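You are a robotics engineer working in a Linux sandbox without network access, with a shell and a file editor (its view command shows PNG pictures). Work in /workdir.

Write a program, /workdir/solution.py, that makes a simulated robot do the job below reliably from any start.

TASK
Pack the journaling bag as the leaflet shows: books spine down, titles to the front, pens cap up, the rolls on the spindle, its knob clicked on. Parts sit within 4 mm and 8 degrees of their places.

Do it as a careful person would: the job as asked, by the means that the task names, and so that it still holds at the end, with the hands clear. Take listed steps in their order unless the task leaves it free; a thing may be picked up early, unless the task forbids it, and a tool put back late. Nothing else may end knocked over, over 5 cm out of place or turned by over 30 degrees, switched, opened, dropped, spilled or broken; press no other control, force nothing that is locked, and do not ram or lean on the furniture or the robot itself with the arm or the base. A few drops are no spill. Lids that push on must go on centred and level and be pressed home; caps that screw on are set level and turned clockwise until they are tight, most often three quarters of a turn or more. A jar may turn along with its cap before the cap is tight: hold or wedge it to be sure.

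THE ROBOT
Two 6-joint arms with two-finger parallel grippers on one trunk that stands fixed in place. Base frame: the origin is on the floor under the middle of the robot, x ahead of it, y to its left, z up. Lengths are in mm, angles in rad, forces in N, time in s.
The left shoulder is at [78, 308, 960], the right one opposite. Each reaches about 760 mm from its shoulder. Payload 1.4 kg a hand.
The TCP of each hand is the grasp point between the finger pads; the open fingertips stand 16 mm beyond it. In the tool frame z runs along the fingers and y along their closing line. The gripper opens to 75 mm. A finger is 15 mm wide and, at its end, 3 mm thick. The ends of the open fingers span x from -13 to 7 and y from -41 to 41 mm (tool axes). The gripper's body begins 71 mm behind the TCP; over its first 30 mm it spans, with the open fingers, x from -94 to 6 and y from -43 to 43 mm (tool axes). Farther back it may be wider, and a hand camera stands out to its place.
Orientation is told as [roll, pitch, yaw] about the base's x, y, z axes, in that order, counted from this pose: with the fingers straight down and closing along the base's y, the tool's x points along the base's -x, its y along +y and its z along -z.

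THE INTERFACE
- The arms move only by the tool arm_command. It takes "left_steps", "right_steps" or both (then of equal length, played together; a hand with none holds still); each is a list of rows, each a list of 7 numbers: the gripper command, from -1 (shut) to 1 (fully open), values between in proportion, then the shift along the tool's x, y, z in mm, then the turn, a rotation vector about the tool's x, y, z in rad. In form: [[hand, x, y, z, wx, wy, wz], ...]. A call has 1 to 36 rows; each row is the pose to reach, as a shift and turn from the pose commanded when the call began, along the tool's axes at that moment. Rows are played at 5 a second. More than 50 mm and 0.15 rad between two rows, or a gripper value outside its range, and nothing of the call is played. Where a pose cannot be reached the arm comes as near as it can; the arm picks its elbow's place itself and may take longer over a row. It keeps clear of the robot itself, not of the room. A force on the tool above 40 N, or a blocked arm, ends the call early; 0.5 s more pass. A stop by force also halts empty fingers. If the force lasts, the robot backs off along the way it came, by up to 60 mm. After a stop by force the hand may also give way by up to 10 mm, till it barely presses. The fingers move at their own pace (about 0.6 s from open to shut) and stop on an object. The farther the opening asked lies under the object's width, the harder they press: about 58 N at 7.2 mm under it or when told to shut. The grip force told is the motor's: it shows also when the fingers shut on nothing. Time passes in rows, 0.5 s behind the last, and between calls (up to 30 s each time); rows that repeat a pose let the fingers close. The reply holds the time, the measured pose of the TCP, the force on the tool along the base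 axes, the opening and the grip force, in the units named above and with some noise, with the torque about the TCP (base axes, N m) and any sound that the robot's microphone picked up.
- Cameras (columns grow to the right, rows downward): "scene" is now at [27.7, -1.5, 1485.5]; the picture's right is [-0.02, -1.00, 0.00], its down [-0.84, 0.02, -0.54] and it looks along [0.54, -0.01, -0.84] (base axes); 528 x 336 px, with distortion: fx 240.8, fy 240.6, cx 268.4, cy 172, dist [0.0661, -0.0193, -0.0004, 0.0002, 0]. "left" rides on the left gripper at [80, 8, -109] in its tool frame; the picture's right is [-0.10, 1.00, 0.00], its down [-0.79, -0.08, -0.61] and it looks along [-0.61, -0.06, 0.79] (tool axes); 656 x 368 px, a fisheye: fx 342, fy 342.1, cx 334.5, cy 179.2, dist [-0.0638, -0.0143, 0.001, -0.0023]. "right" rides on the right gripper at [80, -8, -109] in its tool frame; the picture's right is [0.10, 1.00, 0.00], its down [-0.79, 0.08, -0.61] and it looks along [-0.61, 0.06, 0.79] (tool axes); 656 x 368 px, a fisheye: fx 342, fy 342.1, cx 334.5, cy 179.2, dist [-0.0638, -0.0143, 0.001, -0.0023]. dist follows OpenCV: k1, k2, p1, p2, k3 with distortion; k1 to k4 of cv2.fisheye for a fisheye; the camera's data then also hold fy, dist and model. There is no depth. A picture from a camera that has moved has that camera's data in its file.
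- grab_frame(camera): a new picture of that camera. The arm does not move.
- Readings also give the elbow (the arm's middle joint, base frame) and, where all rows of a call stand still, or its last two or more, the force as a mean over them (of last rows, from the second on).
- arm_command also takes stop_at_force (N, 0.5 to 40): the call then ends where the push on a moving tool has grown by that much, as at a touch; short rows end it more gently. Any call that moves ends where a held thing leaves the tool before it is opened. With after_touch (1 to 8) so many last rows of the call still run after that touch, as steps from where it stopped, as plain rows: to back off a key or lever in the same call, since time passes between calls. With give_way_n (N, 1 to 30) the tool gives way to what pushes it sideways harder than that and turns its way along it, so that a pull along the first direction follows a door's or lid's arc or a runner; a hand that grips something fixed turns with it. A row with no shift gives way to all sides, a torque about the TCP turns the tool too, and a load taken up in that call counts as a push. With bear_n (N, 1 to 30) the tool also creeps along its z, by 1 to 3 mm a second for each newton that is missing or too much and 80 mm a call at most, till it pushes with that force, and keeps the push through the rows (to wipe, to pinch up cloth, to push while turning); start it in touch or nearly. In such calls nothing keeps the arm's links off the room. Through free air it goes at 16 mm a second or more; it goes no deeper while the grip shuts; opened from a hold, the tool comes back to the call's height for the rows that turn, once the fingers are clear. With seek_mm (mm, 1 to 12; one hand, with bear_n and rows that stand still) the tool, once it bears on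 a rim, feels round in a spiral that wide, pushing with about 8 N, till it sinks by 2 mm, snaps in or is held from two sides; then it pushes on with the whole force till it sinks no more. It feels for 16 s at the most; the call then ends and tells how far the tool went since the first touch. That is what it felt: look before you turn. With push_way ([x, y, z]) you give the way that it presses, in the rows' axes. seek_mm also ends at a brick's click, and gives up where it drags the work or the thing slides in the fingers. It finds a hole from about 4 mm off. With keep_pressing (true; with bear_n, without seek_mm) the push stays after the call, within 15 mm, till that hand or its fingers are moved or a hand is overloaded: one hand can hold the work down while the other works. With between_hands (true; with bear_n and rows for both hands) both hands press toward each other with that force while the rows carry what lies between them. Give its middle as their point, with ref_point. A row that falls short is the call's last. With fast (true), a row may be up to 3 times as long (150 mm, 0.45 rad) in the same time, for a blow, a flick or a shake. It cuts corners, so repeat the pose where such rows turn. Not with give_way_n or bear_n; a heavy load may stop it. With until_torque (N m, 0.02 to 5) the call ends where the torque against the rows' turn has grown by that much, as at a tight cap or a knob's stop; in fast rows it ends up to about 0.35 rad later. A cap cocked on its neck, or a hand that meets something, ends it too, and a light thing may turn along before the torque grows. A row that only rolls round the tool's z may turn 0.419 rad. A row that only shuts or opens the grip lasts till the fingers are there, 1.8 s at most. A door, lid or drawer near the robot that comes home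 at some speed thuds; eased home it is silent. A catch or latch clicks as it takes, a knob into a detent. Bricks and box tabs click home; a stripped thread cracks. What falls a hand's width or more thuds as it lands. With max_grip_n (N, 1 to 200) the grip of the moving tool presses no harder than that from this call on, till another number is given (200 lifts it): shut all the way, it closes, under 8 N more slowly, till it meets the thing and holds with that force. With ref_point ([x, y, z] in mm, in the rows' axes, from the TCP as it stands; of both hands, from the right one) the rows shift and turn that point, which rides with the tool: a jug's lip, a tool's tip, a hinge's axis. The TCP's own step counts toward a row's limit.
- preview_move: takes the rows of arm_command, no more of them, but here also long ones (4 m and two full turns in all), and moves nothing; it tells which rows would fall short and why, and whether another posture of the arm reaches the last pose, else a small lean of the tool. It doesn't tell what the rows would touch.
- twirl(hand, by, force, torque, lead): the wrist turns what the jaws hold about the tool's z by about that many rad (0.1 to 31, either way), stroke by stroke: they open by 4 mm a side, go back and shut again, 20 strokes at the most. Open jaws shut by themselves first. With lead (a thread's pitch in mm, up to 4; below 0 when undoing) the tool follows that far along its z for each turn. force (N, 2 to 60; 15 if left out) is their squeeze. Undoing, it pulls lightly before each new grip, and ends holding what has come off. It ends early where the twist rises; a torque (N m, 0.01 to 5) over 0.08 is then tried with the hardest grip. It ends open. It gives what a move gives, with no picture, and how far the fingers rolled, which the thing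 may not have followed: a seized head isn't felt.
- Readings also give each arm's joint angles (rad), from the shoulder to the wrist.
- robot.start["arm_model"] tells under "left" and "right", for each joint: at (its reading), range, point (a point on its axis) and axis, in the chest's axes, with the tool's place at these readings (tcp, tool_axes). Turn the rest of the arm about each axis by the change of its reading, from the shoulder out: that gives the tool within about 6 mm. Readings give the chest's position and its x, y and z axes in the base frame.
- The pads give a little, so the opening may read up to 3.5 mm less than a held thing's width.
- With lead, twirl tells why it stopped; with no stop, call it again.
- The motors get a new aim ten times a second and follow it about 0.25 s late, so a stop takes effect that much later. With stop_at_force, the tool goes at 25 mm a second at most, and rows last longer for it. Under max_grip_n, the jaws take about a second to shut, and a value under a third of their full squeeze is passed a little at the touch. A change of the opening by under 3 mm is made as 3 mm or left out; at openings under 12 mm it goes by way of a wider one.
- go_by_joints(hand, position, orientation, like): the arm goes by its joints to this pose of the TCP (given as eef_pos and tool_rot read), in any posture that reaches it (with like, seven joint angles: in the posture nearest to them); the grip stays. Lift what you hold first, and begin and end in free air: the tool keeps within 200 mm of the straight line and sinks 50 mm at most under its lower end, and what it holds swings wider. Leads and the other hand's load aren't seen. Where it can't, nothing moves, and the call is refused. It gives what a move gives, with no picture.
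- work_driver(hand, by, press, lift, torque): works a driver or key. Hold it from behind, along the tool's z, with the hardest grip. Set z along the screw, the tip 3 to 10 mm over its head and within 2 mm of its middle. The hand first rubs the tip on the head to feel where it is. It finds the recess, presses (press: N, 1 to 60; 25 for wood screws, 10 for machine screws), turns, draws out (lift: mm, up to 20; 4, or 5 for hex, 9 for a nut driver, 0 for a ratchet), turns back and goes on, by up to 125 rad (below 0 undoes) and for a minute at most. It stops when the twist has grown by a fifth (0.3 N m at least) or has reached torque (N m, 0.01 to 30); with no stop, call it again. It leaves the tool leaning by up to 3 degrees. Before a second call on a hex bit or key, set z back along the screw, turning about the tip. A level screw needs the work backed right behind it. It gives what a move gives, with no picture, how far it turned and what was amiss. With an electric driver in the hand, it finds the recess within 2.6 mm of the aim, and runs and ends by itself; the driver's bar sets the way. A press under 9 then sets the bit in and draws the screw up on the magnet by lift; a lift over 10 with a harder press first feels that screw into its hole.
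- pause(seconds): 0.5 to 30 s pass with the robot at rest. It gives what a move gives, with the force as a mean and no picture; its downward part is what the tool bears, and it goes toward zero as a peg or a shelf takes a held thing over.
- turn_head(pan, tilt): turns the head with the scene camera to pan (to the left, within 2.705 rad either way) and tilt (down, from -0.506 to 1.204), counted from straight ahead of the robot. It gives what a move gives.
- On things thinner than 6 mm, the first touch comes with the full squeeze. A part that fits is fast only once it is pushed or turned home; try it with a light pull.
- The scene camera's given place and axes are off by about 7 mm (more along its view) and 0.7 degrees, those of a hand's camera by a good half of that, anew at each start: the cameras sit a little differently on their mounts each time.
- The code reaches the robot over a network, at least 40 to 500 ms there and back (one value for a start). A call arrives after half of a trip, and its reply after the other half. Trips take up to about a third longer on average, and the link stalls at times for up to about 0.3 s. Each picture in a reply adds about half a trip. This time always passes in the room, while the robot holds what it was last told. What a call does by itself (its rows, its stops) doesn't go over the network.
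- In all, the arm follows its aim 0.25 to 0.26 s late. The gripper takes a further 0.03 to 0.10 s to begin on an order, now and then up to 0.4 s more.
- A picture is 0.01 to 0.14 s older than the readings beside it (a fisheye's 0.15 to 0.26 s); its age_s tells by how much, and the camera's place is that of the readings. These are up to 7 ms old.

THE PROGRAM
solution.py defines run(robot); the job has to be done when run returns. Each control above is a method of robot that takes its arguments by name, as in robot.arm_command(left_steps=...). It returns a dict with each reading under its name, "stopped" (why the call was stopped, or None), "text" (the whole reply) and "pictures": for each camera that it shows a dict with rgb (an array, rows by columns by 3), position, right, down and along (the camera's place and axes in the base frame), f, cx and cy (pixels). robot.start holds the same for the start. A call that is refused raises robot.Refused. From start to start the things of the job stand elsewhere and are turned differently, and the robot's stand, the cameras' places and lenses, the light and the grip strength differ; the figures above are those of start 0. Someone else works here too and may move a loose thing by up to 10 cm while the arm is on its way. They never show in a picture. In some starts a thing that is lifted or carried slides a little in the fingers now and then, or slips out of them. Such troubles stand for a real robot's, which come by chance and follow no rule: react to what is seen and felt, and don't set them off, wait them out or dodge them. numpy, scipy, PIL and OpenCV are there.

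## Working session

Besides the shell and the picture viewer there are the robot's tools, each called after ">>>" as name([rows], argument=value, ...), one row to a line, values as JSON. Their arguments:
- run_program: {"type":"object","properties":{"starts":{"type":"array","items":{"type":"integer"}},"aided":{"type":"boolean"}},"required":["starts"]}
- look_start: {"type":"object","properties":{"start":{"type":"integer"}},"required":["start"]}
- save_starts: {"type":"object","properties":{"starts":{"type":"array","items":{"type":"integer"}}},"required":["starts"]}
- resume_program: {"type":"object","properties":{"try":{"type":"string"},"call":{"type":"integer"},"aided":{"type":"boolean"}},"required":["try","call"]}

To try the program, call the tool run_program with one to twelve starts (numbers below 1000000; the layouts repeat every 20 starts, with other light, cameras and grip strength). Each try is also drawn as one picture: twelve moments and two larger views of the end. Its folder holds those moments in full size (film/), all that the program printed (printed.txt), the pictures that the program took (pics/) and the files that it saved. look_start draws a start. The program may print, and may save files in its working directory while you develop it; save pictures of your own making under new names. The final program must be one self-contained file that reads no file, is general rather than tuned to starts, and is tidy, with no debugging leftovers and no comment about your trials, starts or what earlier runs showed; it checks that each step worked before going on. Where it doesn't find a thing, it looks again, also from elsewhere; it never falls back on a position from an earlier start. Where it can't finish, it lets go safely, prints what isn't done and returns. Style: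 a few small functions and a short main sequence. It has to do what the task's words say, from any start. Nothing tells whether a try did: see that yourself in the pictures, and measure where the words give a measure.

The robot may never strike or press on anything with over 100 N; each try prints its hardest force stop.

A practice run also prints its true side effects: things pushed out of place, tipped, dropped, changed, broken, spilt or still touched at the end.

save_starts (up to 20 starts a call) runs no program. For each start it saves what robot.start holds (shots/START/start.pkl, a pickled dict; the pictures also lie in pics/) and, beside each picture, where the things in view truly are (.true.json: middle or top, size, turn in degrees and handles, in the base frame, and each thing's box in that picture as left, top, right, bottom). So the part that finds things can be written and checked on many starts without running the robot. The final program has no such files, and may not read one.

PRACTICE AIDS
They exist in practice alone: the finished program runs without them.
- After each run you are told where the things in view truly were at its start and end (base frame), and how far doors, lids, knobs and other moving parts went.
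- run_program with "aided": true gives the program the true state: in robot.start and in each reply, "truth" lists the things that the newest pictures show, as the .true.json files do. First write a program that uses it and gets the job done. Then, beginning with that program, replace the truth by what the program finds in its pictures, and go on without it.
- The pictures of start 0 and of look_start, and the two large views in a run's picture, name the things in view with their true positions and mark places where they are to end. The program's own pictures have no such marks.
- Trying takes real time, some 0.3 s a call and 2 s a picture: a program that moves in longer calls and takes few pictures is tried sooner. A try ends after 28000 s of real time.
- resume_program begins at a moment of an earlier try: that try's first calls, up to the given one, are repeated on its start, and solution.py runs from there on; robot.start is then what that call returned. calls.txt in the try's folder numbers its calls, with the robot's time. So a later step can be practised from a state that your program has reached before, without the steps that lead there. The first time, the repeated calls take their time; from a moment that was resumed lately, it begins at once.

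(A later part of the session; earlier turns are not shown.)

```bash
cd /workdir; cat src/p6_arms.py src/p7_paths.py
```

```text
# ---------------------------------------------------------------- driving an arm

JOINT_RANGE = np.array([[-2.5, -1.45, 0.45, -1.41, 0.1, -1.98], [2.9, 2.0, 2.9, 1.41, 3.04, 1.98]])
FRICTION = np.array([4, 15, 9, 7, 6, 6]) / 1000     # how far each joint trails its command
SAG = 0.015         # the most that a joint hangs back beyond that
WIDE_OPEN = 75.0
PAD = 8.0           # the middle of the finger pads lies this far beyond the TCP


class Mishap(Exception):
    """A step did not go as it should; `thing` is the one whose place is in doubt since."""

    def __init__(self, message, thing=None):
        super().__init__(message)
        self.thing = thing


def way_along(poses):
    """The way gone along a row of poses; a turn counts as at the end of a long lever."""
    steps = step_of(inverse(poses[:-1]) @ poses[1:])
    return np.r_[0, np.cumsum(np.maximum(np.linalg.norm(steps[:, :3], axis=1), 330 * np.linalg.norm(steps[:, 3:], axis=1)))]


class Arm(ArmModel):
    """An arm with its gripper and camera. The joint angles last commanded, `aim`, lead those
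    that are meant by the `trail` of friction and by the `sag` that is left."""

    def __init__(self, robot, belief, name):
        super().__init__(belief, 1 if name == 'right' else -1)
        self.robot, self.name, self.parked = robot, name, False
        self.held, self.gripped = None, 0.0
        self.note(robot.start)
        self.mount = inverse(forward(self.side, self.joints)) @ given_pose(robot.start['pictures'][name])
        self.camera = Node(belief, self.mount, [2, 2, 4, 0.005, 0.005, 0.005], self)
        self.asked = WIDE_OPEN
        self.relax()

    @property
    def shape(self):
        return gripper_shape(self.side, round(self.opening, 1))

    @property
    def meant(self):
        return self.aim - self.trail - self.sag

    @property
    def range(self):
        """The joints' range as they read it; the wrist's stop lies where it truly is."""
        return JOINT_RANGE - np.eye(6)[3] * max(self.errors[3], -0.04)

    def leeway(self, joints):
        return np.minimum(joints - self.range[0], self.range[1] - joints).min(-1)

    def relax(self):
        self.aim, self.trail, self.sag = self.joints, np.zeros(6), np.zeros(6)

    def note(self, reply):
        reading = shift(*reply[self.name + '_eef_pos'])
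        reading[:3, :3] = Rotation.from_euler('xyz', reply[self.name + '_tool_rot']).as_matrix()
        self.read(reading @ DOWN)
        self.reply, self.opening = reply, reply[self.name + '_gripper_width']
        self.force = np.array(reply[self.name + '_force'])

    def play(self, path, **options):
        """Command joint angles row by row. Tells whether all were played."""
        for rows in np.array_split(path, (len(path) + 35) // 36):
            steps = step_of(inverse(forward(self.side, self.aim)) @ forward(self.side, rows))
            steps = np.c_[np.full(len(rows), self.asked / WIDE_OPEN * 2 - 1), steps]
            self.note(self.robot.arm_command(**{self.name + '_steps': steps.tolist()}, **options))
            self.aim = rows[-1]
            if self.reply['stopped']:
                self.relax()
                return False
        return True

    def paced(self, path, pace):
        """Rows along a path of joint angles, `pace` apart, that start and end gently."""
        path = np.vstack([self.meant, path])
        way = way_along(forward(self.side, path)) + 1e-6 * np.arange(len(path))
        count = int(way[-1] / pace) + 3
        speed = np.minimum(np.minimum(np.arange(count), np.arange(count)[::-1]) + 1, 3)
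        return np.stack([np.interp(np.cumsum(speed) / speed.sum() * way[-1], way, joint) for joint in path.T], 1)

    def follow(self, path, pace=32.0, touching=False):
        """Go along a path of joint angles, with each joint led by as much as it trails. Unless the
        tool is to touch something, it has to get there, and what it falls short by is learnt."""
        rows, leads = self.paced(np.clip(path, *self.range), pace), []
        for move in np.diff(np.vstack([self.meant, rows]), axis=0):
            self.trail = np.clip(self.trail + 3 * move, -FRICTION, FRICTION)
            leads.append(self.trail + self.sag)
        rows = rows + leads
        if not self.play(np.vstack([rows, rows[-1]])):
            raise Mishap(f'the {self.name} arm was stopped')
        if self.held and self.opening < 0.6 * self.gripped:
            raise Mishap(f'the {self.held.name} has slipped out')
        if not touching:
            if np.linalg.norm((forward(self.side, self.meant) - forward(self.side, self.joints))[:3, 3]) > 13:
                raise Mishap(f'the {self.name} arm is held up')
            lag = self.aim - self.joints
            self.trail = np.where(np.abs(self.trail) < FRICTION, np.clip(lag - self.sag, -FRICTION, FRICTION), self.trail)
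            self.sag = np.clip(self.sag + 0.75 * (lag - self.trail - self.sag), -SAG, SAG)
            self.trail = lag - self.sag

    def set_grip(self, opening, **options):
        self.asked = float(np.clip(opening, 0, WIDE_OPEN))
        self.play(np.tile(self.aim, (3, 1)), **options)

    def photo(self):
        picture = self.robot.grab_frame(camera=self.name)['pictures'][self.name]
        self.read(given_pose(picture) @ inverse(self.mount))
        return picture


# ---------------------------------------------------------------- keeping clear of things

MARGIN = 22.0       # the room kept round the hand on its way
LEANS = np.linspace(0, 1, 30) ** 2


@dataclass
class Block:
    """A box to keep clear of: its frame, its low and high corner, and the radius of its upright edges."""
    pose: np.ndarray
    low: tuple
    high: tuple
    rounding: float = 0.0

    def room(self, balls):
        middle, half = apply(self.pose, [np.add(self.low, self.high) / 2])[0], np.subtract(self.high, self.low) / 2
        extent = np.abs(self.pose[:3, :3]) @ half + 40
        near = np.flatnonzero(balls[:, 2] - balls[:, 3] < middle[2] + extent[2])
        for axis in (1, 0):
            near = near[np.abs(balls[near, axis] - middle[axis]) - balls[near, 3] < extent[axis]]
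        x, y, z = (np.abs((balls[near, :3] - middle) @ self.pose[:3, :3]) - half + (self.rounding, self.rounding, 0)).T
        return near, beyond(beyond(x, y) - self.rounding, z) - balls[near, 3]


TABLE = Block(np.eye(4), (160, -2000, 0), (2000, 2000, TABLE_Z))
TRUNK = [Block(np.eye(4), (-200, -450, 0), (160, 450, 870)), Block(np.eye(4), (-70, -50, 0), (30, 50, 1600), 50),
         *[Block(shift(60, y), (-55, -55, 0), (55, 55, 1000), 55) for y in (-300, 300)]]


def blocks_of(thing):
    """Blocks that hold a thing; the bag's are its deck, walls and spindle."""
    bodies = thing.shape.solids[1:-1] if thing.name == 'bag' else [thing.shape]
    return [Block(thing.pose, body.low * (1, 1, 0), body.high, (body.high - body.low)[:2].min() / 2 * body.round) for body in bodies]


class Clutter:
    """Whatever else stands on the table: the space that no view has shown to be empty."""
    LOW, HIGH, CELL = np.array([240, -800, TABLE_Z + 10]), np.array([900, 800, TABLE_Z + 330]), 10
    TALLEST = 27        # in cells

    def __init__(self):
        self.points = np.stack(np.meshgrid(*map(np.arange, self.LOW, self.HIGH, [self.CELL] * 3), indexing='ij'), -1)
        self.seen, self.empty = np.zeros((2, *self.points.shape[:3]), np.int16)
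        self.vacant = np.zeros(self.points.shape[:2], bool)
        self.update([])

    def carve(self, view):
        """Count as empty what lies before the bare table, which is reddish, or before a known thing."""
        tones = layers_of(view)[2]
        bare = cv2.erode(np.uint8((tones[..., 1] + tones[..., 2] > 0.6) & (tones[..., 1] < 1.2)), np.ones((5, 5)))
        points = apply(inverse(view.pose), self.points.reshape(len(self.points), -1, 3))
        pixels = view.project(points)
        depth = view.depth_at(pixels)
        seen = (depth + 15 > np.linalg.norm(points, axis=-1)) & view.shows(pixels)
        self.seen += seen.reshape(self.seen.shape)
        self.empty += (seen & ((depth < FAR) | (lookup(bare, pixels) > 0))).reshape(self.seen.shape)

    def update(self, blocks):
        """Work out how far it is to the clutter from everywhere; the blocks of known things are no part of it."""
        ground = np.pad(self.points[:, :, :1], ((0, 0), (0, 0), (0, 0), (0, 1)))
        self.vacant |= clearance(ground, blocks) < 22
        solid = (self.empty < 2) & (3 * self.empty <= self.seen)
        heights = np.cumprod(ndimage.uniform_filter(solid.astype(np.float32), 3) > 0.4, -1).sum(-1) * ~self.vacant
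        heights = ndimage.grey_opening(ndimage.grey_closing(np.minimum(heights, self.TALLEST), 3), 3)
        free = np.arange(solid.shape[2]) >= heights[..., None]
        self.distances = ndimage.distance_transform_edt(free) * self.CELL - self.CELL / 2 if not free.all() else FAR * free

    def room(self, balls):
        inside = np.clip(balls[:, :3], self.LOW, self.HIGH)
        distance = ndimage.map_coordinates(self.distances, (inside - self.LOW).T / self.CELL, order=1, mode='nearest')
        return slice(None), distance + np.linalg.norm(balls[:, :3] - inside, axis=1) - balls[:, 3]


def clearance(balls, obstacles):
    """The least room between sets of balls (x, y, z, radius) and obstacles; more than 40 mm counts as 40."""
    flat = balls.reshape(-1, 4).astype(np.float32)
    room = np.full(len(flat), 40.0)
    for obstacle in obstacles:
        near, left = obstacle.room(flat)
        room[near] = np.minimum(room[near], left)
    return room.reshape(balls.shape[:-1]).min(-1, initial=40.0)


def beyond(a, b):
    """The distance from a corner, given those from its two faces."""
    return np.hypot(np.maximum(a, 0), np.maximum(b, 0)) + np.minimum(np.maximum(a, b), 0)


@functools.cache
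def hand_balls(side, opening):
    """Balls that fill the fingers, the palm, the wrist and the camera, in the tool's axes."""
    balls = []
    for z in (14.5, 10, 4, -2, -9, -17, -26, -37, -50):
        far, inner, outer = [np.interp(-z, [-cut[0] for cut in FINGER], [cut[k] for cut in FINGER]) for k in (1, 2, 3)]
        radius = (outer - inner) / 2
        balls += [(x, way * (opening / 2 + inner + radius), z, radius) for way in (-1, 1)
                  for x in np.linspace(far + radius, 6 - radius, int((6 - far) / (2 * radius + 3)) + 2)]
    balls += [(x, y, -83, 20) for x in (-76, -44, -12) for y in (-30, 0, 30)]
    balls += [(-44, 0, -125, 40), (-44, 0, -170, 45), (80, -8 * side, -115, 26), (40, 0, -130, 20)]
    return np.array(balls)


def carried(poses, balls):
    return np.concatenate([apply(poses, balls[:, :3]), np.broadcast_to(balls[:, 3:], poses.shape[:-2] + (len(balls), 1))], -1)


def arm_balls(arm, joints, opening, load=None):
    """Balls that fill the forearm, the hand and what it holds, for each set of joint angles."""
    _, elbow, wrist, _ = link_frames(arm.side, joints)
    hand = hand_balls(arm.side, round(opening))
    if load is not None:
        skin = load.shape.skin[::len(load.shape.skin) // 150 + 1]
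        hand = np.vstack([hand, np.c_[apply(load.local, skin), np.zeros(len(skin))]])
    return np.concatenate([carried(arm.true_pose(joints), hand), carried(wrist, np.array([(0, 0, 0, 50), (0, 0, -50, 50)])),
                           carried(elbow, np.array([(x, 0, 60, 50) for x in (120, 180)]))], -2)


def reach_for(arm, poses, pivot, leans):
    """Joint angles for tool poses, and how far each had to lean. Where the reach runs out, the tool
    leans outward about a pivot that rides with it, by the first of the leans that will do."""
    pivots = np.einsum('...ij,...j', poses[..., :3, :3], pivot) + poses[..., :3, 3]
    outward = shift(*pivots.T) @ spin(2, np.arctan2(*(pivots - arm_base(arm.side)[:3, 3]).T[1::-1]))
    joints, leant = np.full((len(poses), 6), 9.0), np.zeros(len(poses))
    for lean in leans:
        short = np.flatnonzero(arm.leeway(joints) < 0)
        if len(short):
            tried = arm.joints_for(outward[short] @ spin(1, -lean) @ inverse(outward[short]) @ poses[short])
            better = arm.leeway(tried) > arm.leeway(joints[short]) - 1e-9
            joints[short[better]], leant[short[better]] = tried[better], lean
    return joints, leant


def column(arm, pose, heights):
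    """Joint angles for the tool at some heights above a pose; it leans about the foot of what it holds."""
    pivot = (0, 0, PAD) if arm.held is None else arm.held.local[:3, 3]
    joints, _ = reach_for(arm, shift(z=np.array(heights, float)) @ pose, pivot, LEANS)
    return np.clip(joints, *arm.range)


def route(arm, goal, obstacles):
    """A path of joint angles up as far as needed, across, and down toward a tool pose for as long
    as there is room all round."""
    heights = np.arange(0, 300, 10.0)
    ends = [column(arm, pose, heights) for pose in (arm.true_pose(arm.meant), goal)]
    rooms = [clearance(arm_balls(arm, end, arm.asked, arm.held), obstacles) for end in ends]
    free = [np.flatnonzero(room >= min(MARGIN, room.max())) for room in rooms]
    best = -np.inf, None
    for up, down in sorted(itertools.product(*[np.r_[levels[::3], levels[-1]] for levels in free]), key=sum):
        across = np.linspace(ends[0][up], ends[1][down], int(np.abs(ends[0][up] - ends[1][down]).max() / 0.04) + 2)
        room = clearance(arm_balls(arm, across, arm.asked, arm.held), obstacles).min()
        if room > best[0]:
            best = room, np.vstack([ends[0][:up], across, ends[1][free[1][0]:down][::-1]])
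        if room >= MARGIN:
            break
    return best[1]


def vantage(arm, target, distance, obstacles, used=()):
    """A tool pose whose camera sees a target clear of the fingers from about some distance, if
    possible from above and from elsewhere than in the views used."""
    slant, way, roll, stretch = grid(np.radians([0, 12, 24, 36, 48, 60]), np.radians(np.arange(0, 360, 30)),
                                     np.radians(np.arange(0, 360, 24)), [1, 1.2, 1.45]).T
    sights = shift(*target) @ spin(2, way) @ spin(1, slant) @ spin(2, roll) @ DOWN @ shift(z=-distance * stretch)
    poses = sights @ spin(1, 0.3) @ shift(*-arm.mount[:3, 3])
    joints = arm.joints_for(poses)
    able = np.flatnonzero(arm.leeway(joints) > 0.03)
    if not len(able):
        return None
    eyes, joints = sights[able, :3, 3], joints[able]
    lines = np.pad(np.linspace(target, eyes, 30, axis=1)[:, 3:], ((0, 0), (0, 0), (0, 1)))
    costs = 4 * (1 - np.cos(slant[able])) + 0.1 * joints[:, 5] ** 2 + 3 * (stretch[able] - 1)
    costs += np.maximum(MARGIN + 5 - clearance(arm_balls(arm, joints, WIDE_OPEN), obstacles), 0)
    costs += 2.5 * (clearance(lines, obstacles[2:]) < 3)
    for view in used:
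        costs += 2 * np.exp(-np.square(eyes - view.pose[:3, 3]).sum(1) / 110 ** 2)
    return poses[able[costs.argmin()]] if costs.min() < 12 else None


# ---------------------------------------------------------------- choosing how to hold a part

@dataclass
class Grips:
    """Ways to hold a part: the tool's poses in the part's axes, the widths gripped, and how awkward each is."""
    poses: np.ndarray
    widths: np.ndarray
    costs: np.ndarray


@functools.cache
def grips_for(shape):
    poses, widths, costs = [], [], []
    height, skin = shape.high[2], shape.skin[::len(shape.skin) // 600 + 1]
    depths = [depth for depth in (9, 14, 22, 35, 50) if depth < height - 25] or [4]
    for turn, depth in itertools.product(spin(2, np.arange(1 if shape.round else 4) * np.pi / 2), depths):
        length, width, _ = np.ptp(apply(inverse(turn), shape.edges[shape.edges[:, 0, 2] > height - depth - 9, 0]), axis=0)
        for aside, tilt in itertools.product(np.unique(np.linspace(-1, 1, 5) * (length > 60) * (length / 2 - 14)),
                                             np.radians(np.arange(-90, 91, 7.5)) if width < 45 else ()):
            pose = turn @ shift(aside, 0, height - depth) @ spin(1, tilt) @ DOWN @ shift(z=-PAD)
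            x, _, z = apply(inverse(pose), skin).T
            if ((z < -55) & (x > -102) & (x < 14)).any() or (np.hypot(x - 80, z + 115) < 34).any():
                continue
            foot = apply(inverse(pose), [(0, 0, 0)])[0]
            unseen = length < 60 and (80 - foot[0]) / (109 + foot[2]) < 0.17
            poses.append(pose), widths.append(width)
            costs.append(1.5 * tilt ** 2 + (aside / 55) ** 2 + 0.4 * (depth < 14) + (height - depth) / 100 + 1.5 * unseen + 0.5 * (width > 1.2 * length))
    return Grips(np.array(poses), np.array(widths), np.array(costs))


def rate_holds(arm, grips, poses, obstacles, depth, slack, gaps=None):
    """For each grip: what it costs to hold a part at the best of some poses, `depth` down in a hole,
    with the fingers `slack` wider; that pose; and the gap by which the hand has to stay above it.
    With gaps the part is set down, without it is picked up."""
    table, clutter, *others = obstacles
    tools = (poses[None] @ grips.poses[:, None]).reshape(-1, 4, 4)
    feet, widths = np.repeat(inverse(grips.poses)[:, :3, 3], len(poses), 0), np.repeat(grips.widths.round(), len(poses))
    leans = np.array([0, 0.025, 0.05, 0.075]) * (3 if gaps is None and depth == 0 else 1)
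    pivots, gaps = (np.array([0, 0, PAD]), [0]) if gaps is None else (feet, gaps)
    above, _ = reach_for(arm, shift(z=depth + 10.0) @ tools, feet, [0, leans[-1] + 0.04])
    costs = np.full((len(tools), len(gaps)), np.inf)
    for k, gap in enumerate(gaps):
        joints, lean = reach_for(arm, shift(z=gap) @ tools, pivots, leans)
        for width in np.unique(widths):
            able = (arm.leeway(joints) >= 0) & (arm.leeway(above) >= 0) & (widths == width)
            if able.any():
                balls = arm_balls(arm, joints[able], width + slack)
                room = np.where(clearance(balls, [table]) > 0, clearance(balls, others), -1)
                costs[able, k] = (np.exp((4 - room) / 3) + 30 * (room < 0) + gap / 12 + 2.5 * lean[able] / leans[-1]
                                  + np.exp(-arm.leeway(joints[able]) / 0.08)
                                  + np.minimum(np.exp((12 - clearance(balls, [clutter])) / 6), 15))
    costs = costs.reshape(len(grips.poses), -1)
    return costs.min(1), poses[costs.argmin(1) // len(gaps)], np.array(gaps)[costs.argmin(1) % len(gaps)]
```

```bash
cd /workdir; cat src/p8_room.py
```

```text
# ---------------------------------------------------------------- finding and following the things

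CARRIERS = ('bag', 'rack', 'block')
WORK_AREA = (180, 780, -650, 650)
SURE = 0.3          # an outline counts as found when this share of it shows


def leading(guesses, count, apart):
    """The best few of some scored poses, each some way apart from the better ones."""
    poses = []
    for _, pose in sorted(guesses, key=lambda guess: -guess[0]):
        if len(poses) < count and all(np.linalg.norm(pose[:2, 3] - other[:2, 3]) >= apart for other in poses):
            poses.append(pose)
    return poses


class Room:
    """The robot and what it knows of the things before it."""

    def __init__(self, robot):
        self.robot, self.belief, self.clutter = robot, Belief(), Clutter()
        self.arms = [Arm(robot, self.belief, name) for name in ('left', 'right')]
        self.head = Node(self.belief, np.eye(4), np.zeros(6))
        shapes = {'bag': bag_shape(), 'rack': rack_shape(), 'block': block_shape()} | part_shapes()
        self.things = {name: Thing(self.belief, name, shape) for name, shape in shapes.items()}
        self.carriers = [self.things[name] for name in CARRIERS]
        for name, (carrier, local) in homes().items():
            self.stand(self.things[name], self.things[carrier], local, 0.3)

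    def stand(self, part, carrier, local, doubt_in_height):
        part.put(local, sigmas(0.7, doubt_in_height, 0.025, 0 if part.shape.round else 0.01), carrier)

    def known(self, without=None):
        return [thing for thing in self.things.values() if thing is not without and thing.found
                and (thing.carrier not in self.carriers or thing.carrier.found)]

    def hands(self):
        return [(arm.shape, arm.pose) for arm in self.arms]

    def scene(self, without=None):
        return [(thing.shape, thing.pose) for thing in self.known(without)]

    def blocks(self, without=None):
        return [block for thing in self.known(without) if thing.carrier not in self.arms for block in blocks_of(thing)]

    def obstacles(self, without=None):
        return [TABLE, self.clutter, *TRUNK, *self.blocks(without)]

    # Moving about

    def go(self, arm, goal):
        """Bring a tool to a pose, or as near above it as there is room, with the other arm out of the way."""
        for other in self.arms:
            if other is not arm:
                self.park(other)
        arm.parked = False
        arm.follow(route(arm, goal, self.obstacles()))

    def park(self, arm):
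        if not arm.parked:
            arm.follow(route(arm, shift(190, -510 * arm.side, 1050) @ spin(2, -arm.side) @ DOWN, self.obstacles()))
            arm.parked = True

    # Following what has been found

    def fit(self, view, camera, thing, extra=np.zeros(6)):
        view.pose, view.hands = camera.pose, self.hands()
        spread = self.belief.spread_of(thing.slope_from(camera)) + covariance(extra)
        return fit_outline(view, thing.shape, thing.pose, spread, self.scene(thing))

    def doubt(self, thing):
        """How far a thing may have been nudged, or have slid in the fingers."""
        if thing.carrier in self.arms:
            return adjoint(inverse(thing.local)) * (3, 0.2, 6, 0.003, 0.1, 0.003)
        if thing.carrier is None:
            return sigmas(5, 0, 0, 0 if thing.shape.round else 10 / thing.shape.radius ** 1.1)
        return sigmas(1, 4, 0.03, 0)

    def track(self, view, camera, thing):
        """Bring a thing's pose up to date from a view. Tells whether it shows there."""
        fit, held = self.fit(view, camera, thing), thing.carrier in self.arms
        if fit.length < 60:
            return False
        if held or fit.quality < 0.5:
            other = self.fit(view, camera, thing, self.doubt(thing))
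            if other.quality > max(SURE, (1.08 if held else 1.25) * fit.quality) and other.length > 60:
                thing.loosen(self.doubt(thing))
                fit = other
        if fit.quality > SURE and np.abs(fit.step * (1, 1, 1, 100, 100, 100)).max() > 3:
            self.belief.fuse(thing.slope_from(camera), fit.info, fit.pull, final=False)
            fit = self.fit(view, camera, thing)
        if fit.quality > SURE:
            self.belief.fuse(thing.slope_from(camera), fit.info, fit.pull)
        return fit.quality > SURE

    def look(self, arm, *parts):
        """Take a picture with a hand's camera and follow in it the carriers, some parts and the loose
        things. The view that is given tells in `shown` which of them it bears out."""
        view = View(arm.photo(), arm.camera.pose, self.hands())
        loose = [thing for thing in self.known() if thing.carrier is None]
        things = [thing for thing in dict.fromkeys([*self.carriers, *parts, *loose]) if thing.found]
        view.shown = [thing for thing in things if self.track(view, arm.camera, thing)]
        return view

    def look_at(self, target, distance, used=(), *parts):
        """Look at a point with the nearer of the hands that can."""
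        for arm in sorted(self.arms, key=lambda arm: np.linalg.norm(arm_base(arm.side)[:3, 3] - target) + 150 * arm.parked):
            pose = vantage(arm, target, distance, self.obstacles(), used)
            if pose is not None:
                self.go(arm, pose)
                return self.chart(self.look(arm, *parts))
        raise Mishap('there is no way to look there')

    def chart(self, view):
        view.screen(self.scene())
        self.clutter.carve(view)
        self.clutter.update(self.blocks())
        return view

    # Finding things

    def find_carriers(self):
        """Find those of the bag, the rack and the block that are missing, as the head sees them with what they hold."""
        for pan, tilt in ((0, 1.0), (0.3, 0.9), (-0.3, 0.9), (0, 1.15)):
            missing = [carrier for carrier in self.carriers if not carrier.found]
            if not missing:
                return
            for arm in self.arms:
                self.park(arm)
            self.robot.turn_head(pan=pan, tilt=tilt)
            picture = self.robot.grab_frame(camera='scene')['pictures']['scene']
            self.head.put(given_pose(picture), [5, 5, 7, 0.01, 0.01, 0.01])
            view = View(picture, self.head.pose, self.hands())
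            for carrier in missing:
                self.find_carrier(view, carrier)
            self.chart(view)

    def find_carrier(self, view, carrier):
        parts = [part for part in self.things.values() if part.found and part.carrier is carrier]
        shape = Shape(*carrier.shape.solids, *[solid.moved(part.local) for part in parts for solid in part.shape.solids])
        view.screen(self.scene())
        guesses = search(view, shape, WORK_AREA, spin(2, np.radians(np.arange(0, 360, 12))), 220, FAR)
        spread = covariance(sigmas(12, 7, 0.012, 0.1))
        fit, pose = max([(fit_outline(view, shape, pose, spread, self.scene()), pose) for pose in leading(guesses, 12, 0)],
                        key=lambda entry: entry[0].quality)
        if fit.quality > SURE:
            pose = pose @ pose_of(fit.step)
            carrier.put(on_table(*pose[:2, 3], heading(pose)), sigmas(15, 0.3, 0.002, 0.05))
            self.track(view, self.head, carrier)

    def calibrate(self, arm):
        """Learn the errors of an arm and its camera from views of its fingers and of the carriers."""
        views = []
        for name in ('bag', 'bag', 'rack' if arm.side < 0 else 'block', 'bag'):
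            pose = vantage(arm, self.things[name].pose[:3, 3] + (0, 0, 50), 320, self.obstacles(), views)
            if pose is None:
                continue
            self.go(arm, pose)
            if not views:
                slope = -adjoint(arm.camera.local) @ arm.camera.slope_from(arm)
                fit = fit_outline(View(arm.photo(), arm.camera.pose, []), arm.shape, arm.pose, self.belief.spread_of(slope), [])
                if fit.quality > SURE:
                    self.belief.fuse(slope, fit.info, fit.pull)
            views.append(self.chart(self.look(arm)))
        return views

    def sweep(self, spots, views, most):
        """Look over some spots of the table, each time where they have been seen least well. Adds to the views."""
        spots = spots[clearance(np.pad(spots, ((0, 0), (0, 1)))[:, None], self.blocks()) > 8]
        nearness = np.exp(-np.square(spots[:, None] - spots).sum(-1) / 70 ** 2)
        need = 1 - sum((view.sharpness(spots) for view in views), np.zeros(len(spots)))
        for _ in range(most):
            urge = nearness @ np.maximum(need, 0) / nearness.sum(1).max()
            if urge.max() < 0.12:
                break
            views.append(self.look_at(spots[urge.argmax()], 320, views[-3:]))
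            need -= views[-1].sharpness(spots) + 0.5 * nearness[urge.argmax()]

    def surroundings(self, centres, reach):
        spots = grid(np.arange(*WORK_AREA[:2], 25.0), np.arange(*WORK_AREA[2:], 25.0), [TABLE_Z + 15])
        offsets = (spots[:, None, :2] - np.array(centres)[:, :2]) / reach
        return spots[(np.linalg.norm(offsets, axis=-1) < 1).any(1)]

    def survey(self):
        """Find the carriers, get to know both arms, and find the parts that stand loose on the table."""
        self.find_carriers()
        if not all(carrier.found for carrier in self.carriers):
            raise Mishap('the bag, the rack or the block is not to be seen')
        spots, views = self.surroundings([carrier.pose[:3, 3] for carrier in self.carriers], (190, 290)), []
        for arm in self.arms:
            own = self.calibrate(arm)[1:]
            self.sweep(spots[(spots[:, 1] - self.carriers[0].pose[1, 3]) * arm.side < 0], own, 7)
            views += own
        self.find_parts([thing for thing in self.things.values() if not thing.found], views)

    def find_parts(self, parts, views):
        """Find parts that stand on the table in some views; where these leave doubt, by a closer look."""
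        guesses = {part: [] for part in parts}
        for view, part in itertools.product(views, parts):
            stances = spin(2, np.arange(0, 2 * np.pi / leaflet()[part.name].turns - 0.01, np.pi / 4))
            guesses[part] += search(view, part.shape, WORK_AREA, stances, 100, 520)
        for part in sorted(parts, key=lambda part: -part.shape.radius):
            free = [pose for pose in leading(guesses[part], 14, 20) if clearance(np.c_[apply(pose, [part.shape.centre]), 0], self.blocks()) > 2]
            ranked = sorted([appraise(views, part.shape, pose, self.scene()) for pose in free], key=lambda entry: -entry[0])
            for score, pose in ranked[:3]:
                if 0.2 < score < 0.45:
                    view = self.look_at(apply(pose, [part.shape.centre])[0], 240)
                    score, pose = appraise([view], part.shape, pose, self.scene())
                if score > 0.36:
                    part.put(on_table(*pose[:2, 3], heading(pose)), sigmas(4, 0.3, 0.002, 0 if part.shape.round else 0.08))
                    self.clutter.update(self.blocks())
                    break

    def lose(self, thing):
        """Give up a thing's place; where it was last is kept as the first place to look."""
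        if thing.carrier in self.arms:
            thing.put(thing.pose, np.zeros(6))
        thing.found = False

    def stands_at(self, part, carrier, local):
        """Tells whether a closer look shows a part at a place in a carrier."""
        self.stand(part, carrier, local, 4)
        views = []
        for _ in range(2):
            views.append(self.look_at(apply(part.pose, [part.shape.centre * (1, 1, 1.6)])[0], 240, views, part))
            if carrier not in views[-1].shown:
                raise Mishap(f'the {carrier.name} is not where it was', carrier)
            if part in views[-1].shown:
                return True
        part.found = False
        return False

    def find_again(self, part):
        """Find the carriers that are missing, and a part: first where it was last, then ever farther round."""
        missing = [carrier for carrier in self.carriers if not carrier.found]
        self.find_carriers()
        for carrier in missing:
            if not carrier.found or carrier not in self.look_at(carrier.pose[:3, 3] + (0, 0, 50), 320).shown:
                raise Mishap(f'the {carrier.name} is not to be seen', carrier)
        if part.found:
            return
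        last = part.pose[:3, 3]
        if part.carrier and self.stands_at(part, part.carrier, part.local):
            return
        for centres, reach, most in (([last], 130, 4), ([carrier.pose[:3, 3] for carrier in self.carriers], (230, 330), 16)):
            views = []
            self.sweep(self.surroundings(centres, reach), views, most)
            self.find_parts([part], views)
            if part.found:
                return
        raise Mishap(f'the {part.name} is not to be seen')
```

```bash
cd /workdir; cat src/p9_job.py
```

```text
# ---------------------------------------------------------------- planning a part's way

@dataclass
class Plan:
    """Which arm takes a part, with the tool's pose in the part's axes and the width gripped, and where to."""
    cost: float
    arm: Arm
    grip: np.ndarray
    width: float
    place: Place


def turned(pose, turns):
    return pose @ spin(2, np.arange(turns) * 2 * np.pi / turns)


def depth_of(part):
    """How deep a part stands in its hole."""
    if part.carrier is None:
        return 0
    return max({'bag': DECK_Z, 'rack': RACK_Z, 'block': BLOCK_Z}[part.carrier.name] - part.local[2, 3], 0)


def rate_picks(room, arm, part, pose, depth):
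    return rate_holds(arm, grips_for(part.shape), turned(pose, leaflet()[part.name].turns), room.obstacles(part), depth, 12)


def rate_puts(room, arm, part, place, grips):
    gaps = [gap for gap in (0, 5, 10, 16, 22) if gap <= place.depth / 2]
    poses = turned(room.things[place.carrier].pose @ place.pose, place.turns)
    return rate_holds(arm, grips, poses, room.obstacles(part), place.depth, 5, gaps)


def stations(room, part):
    """Free places on top of the rack where a small part can be set down on its way."""
    spots = [shift(x, y, RACK_Z) for x in (-60, 0, 60) for y in (-38.5, 0, 37.5)] if part.name not in homes() else []
    balls = lambda spot: np.c_[apply(room.things['rack'].pose @ spot, [(0, 0, 30)]), 28]
    turns = leaflet()[part.name].turns
    return [Place('rack', spot @ spin(2, np.pi / 2), 0, turns) for spot in spots if clearance(balls(spot), room.blocks(part)) > 0]


def plan_move(room, part, place):
    """The next move of a part: straight to its place, or to a station if that makes the way much easier."""
    grips = grips_for(part.shape)
    picks = {arm: rate_picks(room, arm, part, part.pose, depth_of(part)) for arm in room.arms}
    puts = {arm: rate_puts(room, arm, part, place, grips)[0] for arm in room.arms}

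    def plan_for(arm, target, costs):
        costs = costs + grips.costs + picks[arm][0]
        best = costs.argmin()
        return Plan(costs[best], arm, inverse(part.pose) @ picks[arm][1][best] @ grips.poses[best], grips.widths[best], target)

    plans = [plan_for(arm, place, puts[arm]) for arm in room.arms]
    for station in stations(room, part) if min(plan.cost for plan in plans) > 7 else ():
        pose = room.things[station.carrier].pose @ station.pose
        onward = min([(grips.costs + rate_picks(room, arm, part, pose, 0)[0] + puts[arm]).min()
                      for arm in room.arms if puts[arm].min() < 30], default=np.inf)
        plans += [plan_for(arm, station, rate_puts(room, arm, part, station, grips)[0] + onward + 3)
                  for arm in room.arms if picks[arm][0].min() < 30]
    return min(plans, key=lambda plan: plan.cost)


# ---------------------------------------------------------------- taking a part

def confirm(room, arm, *things):
    """Look with a hand, and make sure that some things are where they are thought to be."""
    shown = room.look(arm, *things).shown
    for thing in things:
        if thing not in shown:
            raise Mishap(f'the {thing.name} is not where it was', thing)


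def slide(arm, pose, height, pace, touching=False):
    """Move the tool straight up or down to a height above a pose."""
    start = arm.true_pose(arm.meant)[2, 3] - pose[2, 3]
    heights = np.linspace(start, height, int(abs(height - start) / 8) + 2)
    arm.follow(column(arm, pose, heights[1:]), pace, touching)


def pinched(arm, part):
    """A part's pose in the tool's axes once the fingers have centred it and set it square to themselves."""
    local = inverse(arm.pose) @ part.pose
    across = unit(local[1, :3] * (1, 1, 0))
    across = local[:3, :3] @ (across if part.shape.round else across.round())
    local = shift(z=PAD) @ pose_of(np.r_[0, 0, 0, np.cross(across, (0, 1, 0))]) @ shift(z=-PAD) @ local
    return shift(y=-local[1, 3]) @ local


def take(room, part, plan):
    """Grip a part and lift it clear of its hole."""
    arm, depth = plan.arm, depth_of(part)
    arm.asked = min(plan.width + 16, WIDE_OPEN)
    room.go(arm, part.pose @ plan.grip)
    confirm(room, arm, part)
    for retreat in (12, 12, 0):
        slide(arm, part.pose @ plan.grip, 0, 14)
        confirm(room, arm, part)
        miss = apply(inverse(part.pose @ plan.grip) @ arm.pose, [(0, 0, PAD)])[0] - (0, 0, PAD)
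        if (np.abs(miss) < (3, 4, 4)).all() or not retreat:
            break
        slide(arm, part.pose @ plan.grip, retreat, 14)
    local = pinched(arm, part)
    arm.set_grip(0, max_grip_n=20 if part.name in ROLLS else 200)
    if not max(1, plan.width - 6) < arm.opening < plan.width + 4:
        raise Mishap(f'the grip on the {part.name} has failed', part)
    part.put(local, adjoint(inverse(local)) * (0.8, 0.2, 0.8, 0.003, 0.012, 0.003), arm)
    arm.held, arm.gripped = part, arm.opening
    slide(arm, arm.true_pose(arm.meant), depth + 15, 10)
    confirm(room, arm, part)


# ---------------------------------------------------------------- setting a part into its place

def entry_poses(mouth, way, tilt, stages):
    """A part's poses at its hole. Each stage gives the shift along `way` and across it, the height,
    and the share of the tilt, which leans the part toward `way`."""
    along, across, height, share = np.array(stages, float).T
    aside = np.outer(along, unit(way)) + np.outer(across, unit(way)[::-1] * (-1, 1))
    return mouth @ pose_of(np.c_[aside, height, np.outer(share, np.r_[(way * tilt)[::-1] * (-1, 1), 0])])


def choose_tilt(room, arm, mouth):
    """The way to lean a part, how far about each axis, and how far to draw its foot back, so that
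    one edge of the foot leads into the hole."""
    part, obstacles, options = arm.held, [room.clutter, *room.blocks()], []
    foot = np.ptp(part.shape.skin[part.shape.skin[:, 2] < 1, :2], axis=0)
    shares = (1, 0.7, 0.45, 0) if part.name in HOLES else (0,)
    for angle, share in itertools.product(np.arange(1, 9, 1 if part.shape.round else 2) * np.pi / 4, shares):
        way, tilt, back = np.sqrt(2) * np.array([np.cos(angle), np.sin(angle)]), share * np.minimum(0.14, 2.8 / foot), 3 * share ** 0.6
        joints = arm.joints_for(entry_poses(mouth, way, tilt, [(-back, 0, 8, 1), (back, 0, 0, 1.1)]) @ inverse(part.local))
        balls = arm_balls(arm, joints, arm.opening, part)
        room_left = clearance(balls[:, balls[1, :, 2] > mouth[2, 3] + 12], obstacles).min()
        cost = np.exp((2 - room_left) / 2) + np.exp(-arm.leeway(joints).min() / 0.05) - 2 * share
        options.append((cost + RANDOM.uniform(0, 0.2), way, tilt, back))
    return min(options, key=lambda option: option[0])[1:]


class Insertion:
    """A held part on its way into a place."""

    def __init__(self, room, arm, place):
        self.room, self.arm, self.part, self.carrier = room, arm, arm.held, room.things[place.carrier]
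        held = Grips(inverse(self.part.local)[None], np.array([arm.opening]), np.zeros(1))
        (self.cost,), (pose,), (self.gap,) = rate_puts(room, arm, self.part, place, held)
        self.seat, self.depth = inverse(self.carrier.pose) @ pose, place.depth

    @property
    def mouth(self):
        return self.carrier.pose @ self.seat @ shift(z=self.depth)

    @property
    def tool(self):
        """The tool's pose with the part's foot in the hole's mouth."""
        return self.mouth @ inverse(self.part.local)

    @property
    def offset(self):
        return (inverse(self.mouth) @ self.part.pose)[:3, 3]

    def move(self, way, tilt, stages, pace, touching=True):
        tools = entry_poses(self.mouth, way, tilt, stages) @ inverse(self.part.local)
        self.arm.follow(reach_for(self.arm, tools, self.part.local[:3, 3], LEANS)[0], pace, touching)

    def enter(self):
        """Set the part's foot on the hole, draw it across until it drops in, and right the part. Tells whether it went in."""
        way, tilt, back = choose_tilt(self.room, self.arm, self.mouth)
        self.move(way, tilt, [(0, 0, np.clip(self.offset[2], 12, 30), 0), (-back, 0, 9, 1)], 7, touching=False)
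        confirm(self.room, self.arm, self.carrier, self.part)
        self.move(way, tilt, [(-back, 0, 3, 1), (-back, 0, -7, 1)], 3)
        if not back:
            confirm(self.room, self.arm, self.carrier, self.part)
            way = -self.offset[:2]
        pull = 5 + np.linalg.norm(self.part.local[:3, 3]) / 20 + RANDOM.uniform(-2, 4)
        if back or self.offset[2] > -3:
            self.move(way, tilt, [(pull, 0, -7, 1), (pull, 5, -7, 1), (pull, -5, -7, 1), (pull, 0, -9, 1), (0.4 * pull, 0, -11, 0)], 5)
        self.move(way, tilt, [(0, 0, -14, 0)], 5)
        return self.offset[2] < -min(5, self.depth / 4)

    def sink(self):
        """Push the part down as far as the hand can go with it. Tells whether it got there."""
        for extra in (0 if self.gap else 5, 12, 20):
            slide(self.arm, self.tool, self.gap - self.depth - extra, 6, touching=True)
            if self.offset[2] < self.gap - self.depth + 4:
                return True
        return False

    def click(self):
        """Press the part on ever harder. Tells whether it has clicked."""
        for extra in range(10, 90, 10):
            slide(self.arm, self.tool, -self.depth - extra, 5, touching=True)
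            clicked = 'click' in self.arm.reply['text'].lower()
            if clicked or self.arm.force[2] > 32:
                break
        slide(self.arm, self.tool, -self.depth - 4, 10, touching=True)
        return clicked

    def carry_out(self):
        self.room.go(self.arm, self.tool)
        confirm(self.room, self.arm, self.carrier, self.part)
        for _ in range(8):
            if (not self.depth or self.enter()) and (self.click() if self.part.name == 'knob' and self.depth else self.sink()):
                return
            slide(self.arm, self.tool, 12, 7, touching=True)
            self.part.loosen(0.3 * self.room.doubt(self.part))
        raise Mishap(f'the {self.part.name} does not go in')


def release(room, arm):
    """Open the fingers as wide as there is room for, and lift them clear."""
    part, arm.held = arm.held, None
    openings = arm.opening + np.array([20, 14, 10, 7])
    roomy = [clearance(arm_balls(arm, arm.joints, opening), room.obstacles(part)[1:]) > 2 for opening in openings[:-1]]
    arm.set_grip(openings[np.argmax(roomy + [True])])
    slide(arm, arm.true_pose(arm.meant), 50, 12)


def put(room, arm, place):
    """Set the held part into a place, let go of it and see how it stands."""
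    insertion = Insertion(room, arm, place)
    insertion.carry_out()
    part, carrier = insertion.part, insertion.carrier
    room.stand(part, carrier, insertion.seat, 2)
    release(room, arm)
    confirm(room, arm, carrier, part)


def is_packed(part):
    place = leaflet()[part.name]
    if not part.found or part.carrier is None or part.carrier.name != place.carrier:
        return False
    error = inverse(place.pose) @ part.local
    return np.linalg.norm(apply(error, [part.shape.centre])[0] - part.shape.centre) < 3.5 and error[2, 2] > np.cos(np.radians(7))


# ---------------------------------------------------------------- the job

TRIES = 10


def recover(room, mishap):
    """Get the hands clear after a mishap, and give up the place of the thing that is in doubt."""
    print(f'Trying again: {mishap}.')
    for arm in room.arms:
        if arm.held and arm.opening < 0.6 * arm.gripped:
            room.lose(arm.held)
            arm.held = None
        if not arm.parked:
            if not arm.held and not arm.asked:
                arm.set_grip(arm.opening + 12)
            slide(arm, arm.pose, 60, 12, touching=True)
    if mishap.thing and mishap.thing.carrier not in room.arms:
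        room.lose(mishap.thing)


def pack(room, part):
    """Bring a part to its place in the bag, by way of a station if need be. Tells whether it is there."""
    place, target = leaflet()[part.name], None
    for _ in range(TRIES):
        try:
            room.find_again(part)
            if is_packed(part):
                return True
            if part.carrier not in room.arms:
                plan = plan_move(room, part, place)
                take(room, part, plan)
                target = plan.place
            put(room, part.carrier, target)
        except Mishap as mishap:
            recover(room, mishap)
    return is_packed(part)


def run(robot):
    room = Room(robot)
    room.survey()
    for name in leaflet():
        if not pack(room, room.things[name]):
            print(f'Not done: {name}')
            break
    for arm in room.arms:
        room.park(arm)
```

```bash
cd /workdir; ls runs | tail -12; cat dev/n.sh; cat dev/show.py; cat dev/t.py; wc -l runs/016*/notes.txt
```

```text
015_start29
015_start30
015_start31
015_start32
015_start34
015_start35
016_start33
016_start36
016_start37
016_start38
016_start40
016_start43
#!/bin/bash
# n.sh run start from to : notes between two calls
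awk -v a=$3 -v b=$4 '{n=substr($1,2)+0} n>=a && n<=b' /workdir/runs/$(printf %03d $1)_start$2/notes.txt | sed 's/  */ /g; s/\[ /[/g; s/ \]/]/g' | cut -c1-${5:-150}
# show.py run start cols scale call.. [-n] [-c name width]: pictures of a logged run with the fitted outlines
from lib import *
SH={'bag':bag_shape(),'rack':rack_shape(),'block':block_shape()}|part_shapes()
def load(run,start):
    d=f'/workdir/runs/{int(run):03d}_start{start}'; D=pickle.load(open(d+'/log.pkl','rb')); D['dir']=d; return D
def picture(D,call):
    (cam,p),=D['log'][call-1][2]['pictures'].items(); p=dict(p)
    files=sorted([f for f in glob.glob(D['dir']+'/pics/*.png') if '/000_' not in f],key=lambda f:int(f.split('/')[-1].split('_')[0]))
    f=files[sum(e is not None and e[0]=='grab_frame' for e in D['log'][:call])-1]; assert cam in f.split('/')[-1]
    p['rgb']=cv2.imread(f)[...,::-1].copy(); return p
def shot(D,call): return [s for s in D['shots'] if s['call']==call][-1]
def view_of(D,call):
    s=shot(D,call); return View(picture(D,call),s['camera'],[(gripper_shape(a,round(w,1)),p) for a,w,p in s['arms']]),{n:(SH[n],p) for n,p in s['poses'].items()}
def outlines(D,call,names=None):
    v,sc=view_of(D,call)
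    return v,[Outline(v,*sc[n],[x for k,x in sc.items() if k!=n],2000) for n in names or shot(D,call)['fits'] if n in sc]
def draw(D,c,scale,bare=False,crop=None,gain=1.3):
    try: v,o=outlines(D,c)
    except IndexError: p=picture(D,c); v,o=View(p,given_pose(p),[]),[]
    if crop:
        n=[k for k in SH if k.startswith(crop[0])][0]; at=v.project(apply(inverse(v.pose)@shot(D,c)['poses'][n],[SH[n].centre]))[0]
        im=np.ascontiguousarray(overlay(v,[] if bare else o,scale,(at,crop[1]),gain))
    else:
        im=overlay(v,[] if bare else o,max(scale,1),gain=gain); im=cv2.resize(np.ascontiguousarray(im),(int(656*scale),int(368*scale)),interpolation=cv2.INTER_AREA)
    cv2.putText(im,str(c),(4,16),0,.55,(0,255,255),1); return im
if __name__=='__main__':
    a=sys.argv[1:]; crop=None
    if '-c' in a: i=a.index('-c'); crop=(a[i+1],int(a[i+2])); a=a[:i]+a[i+3:]
    bare='-n' in a; a=[x for x in a if x!='-n']; D=load(a[0],a[1])
    tile([draw(D,c,float(a[3]),bare,crop) for c in list(map(int,a[4:])) or [s['call'] for s in D['shots']]],int(a[2]))
# t.py run start from to : commanded against read joints
from lib import *
D=pickle.load(open(f'/workdir/runs/{int(sys.argv[1]):03d}_start{sys.argv[2]}/log.pkl','rb'))
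def rd(r,a):
    p=shift(*r[a+'_eef_pos']); p[:3,:3]=Rotation.from_euler('xyz',r[a+'_tool_rot']).as_matrix(); return p@DOWN
cmd={a:rd(D['start'],a) for a in ('left','right')}
for i,e in enumerate(D['log'],1):
    if e is None or e[0]!='arm_command': continue
    w,k,r=e; a='left' if 'left_steps' in k else 'right'; s=1 if a=='right' else -1
    rows=cmd[a]@pose_of(np.array(k[a+'_steps'])[:,1:]); cmd[a]=rows[-1]; q=backward(s,rows); got=backward(s,rd(r,a))
    lag=(q[-1]-got)*1e3
    if int(sys.argv[3])<=i<=int(sys.argv[4]): print(i,a[0],len(rows),'cmd',q[-1],'lag',lag.round().astype(int),'pos',np.round(r[a+'_eef_pos']).astype(int),'d',(cmd[a]-rd(r,a))[:3,3].round().astype(int),'F',np.round(r[a+'_force']).astype(int))
    if r['stopped']: cmd[a]=rd(r,a)
   90 runs/016_start33/notes.txt
  271 runs/016_start36/notes.txt
  244 runs/016_start37/notes.txt
  216 runs/016_start38/notes.txt
  284 runs/016_start40/notes.txt
  273 runs/016_start43/notes.txt
 1378 total
```

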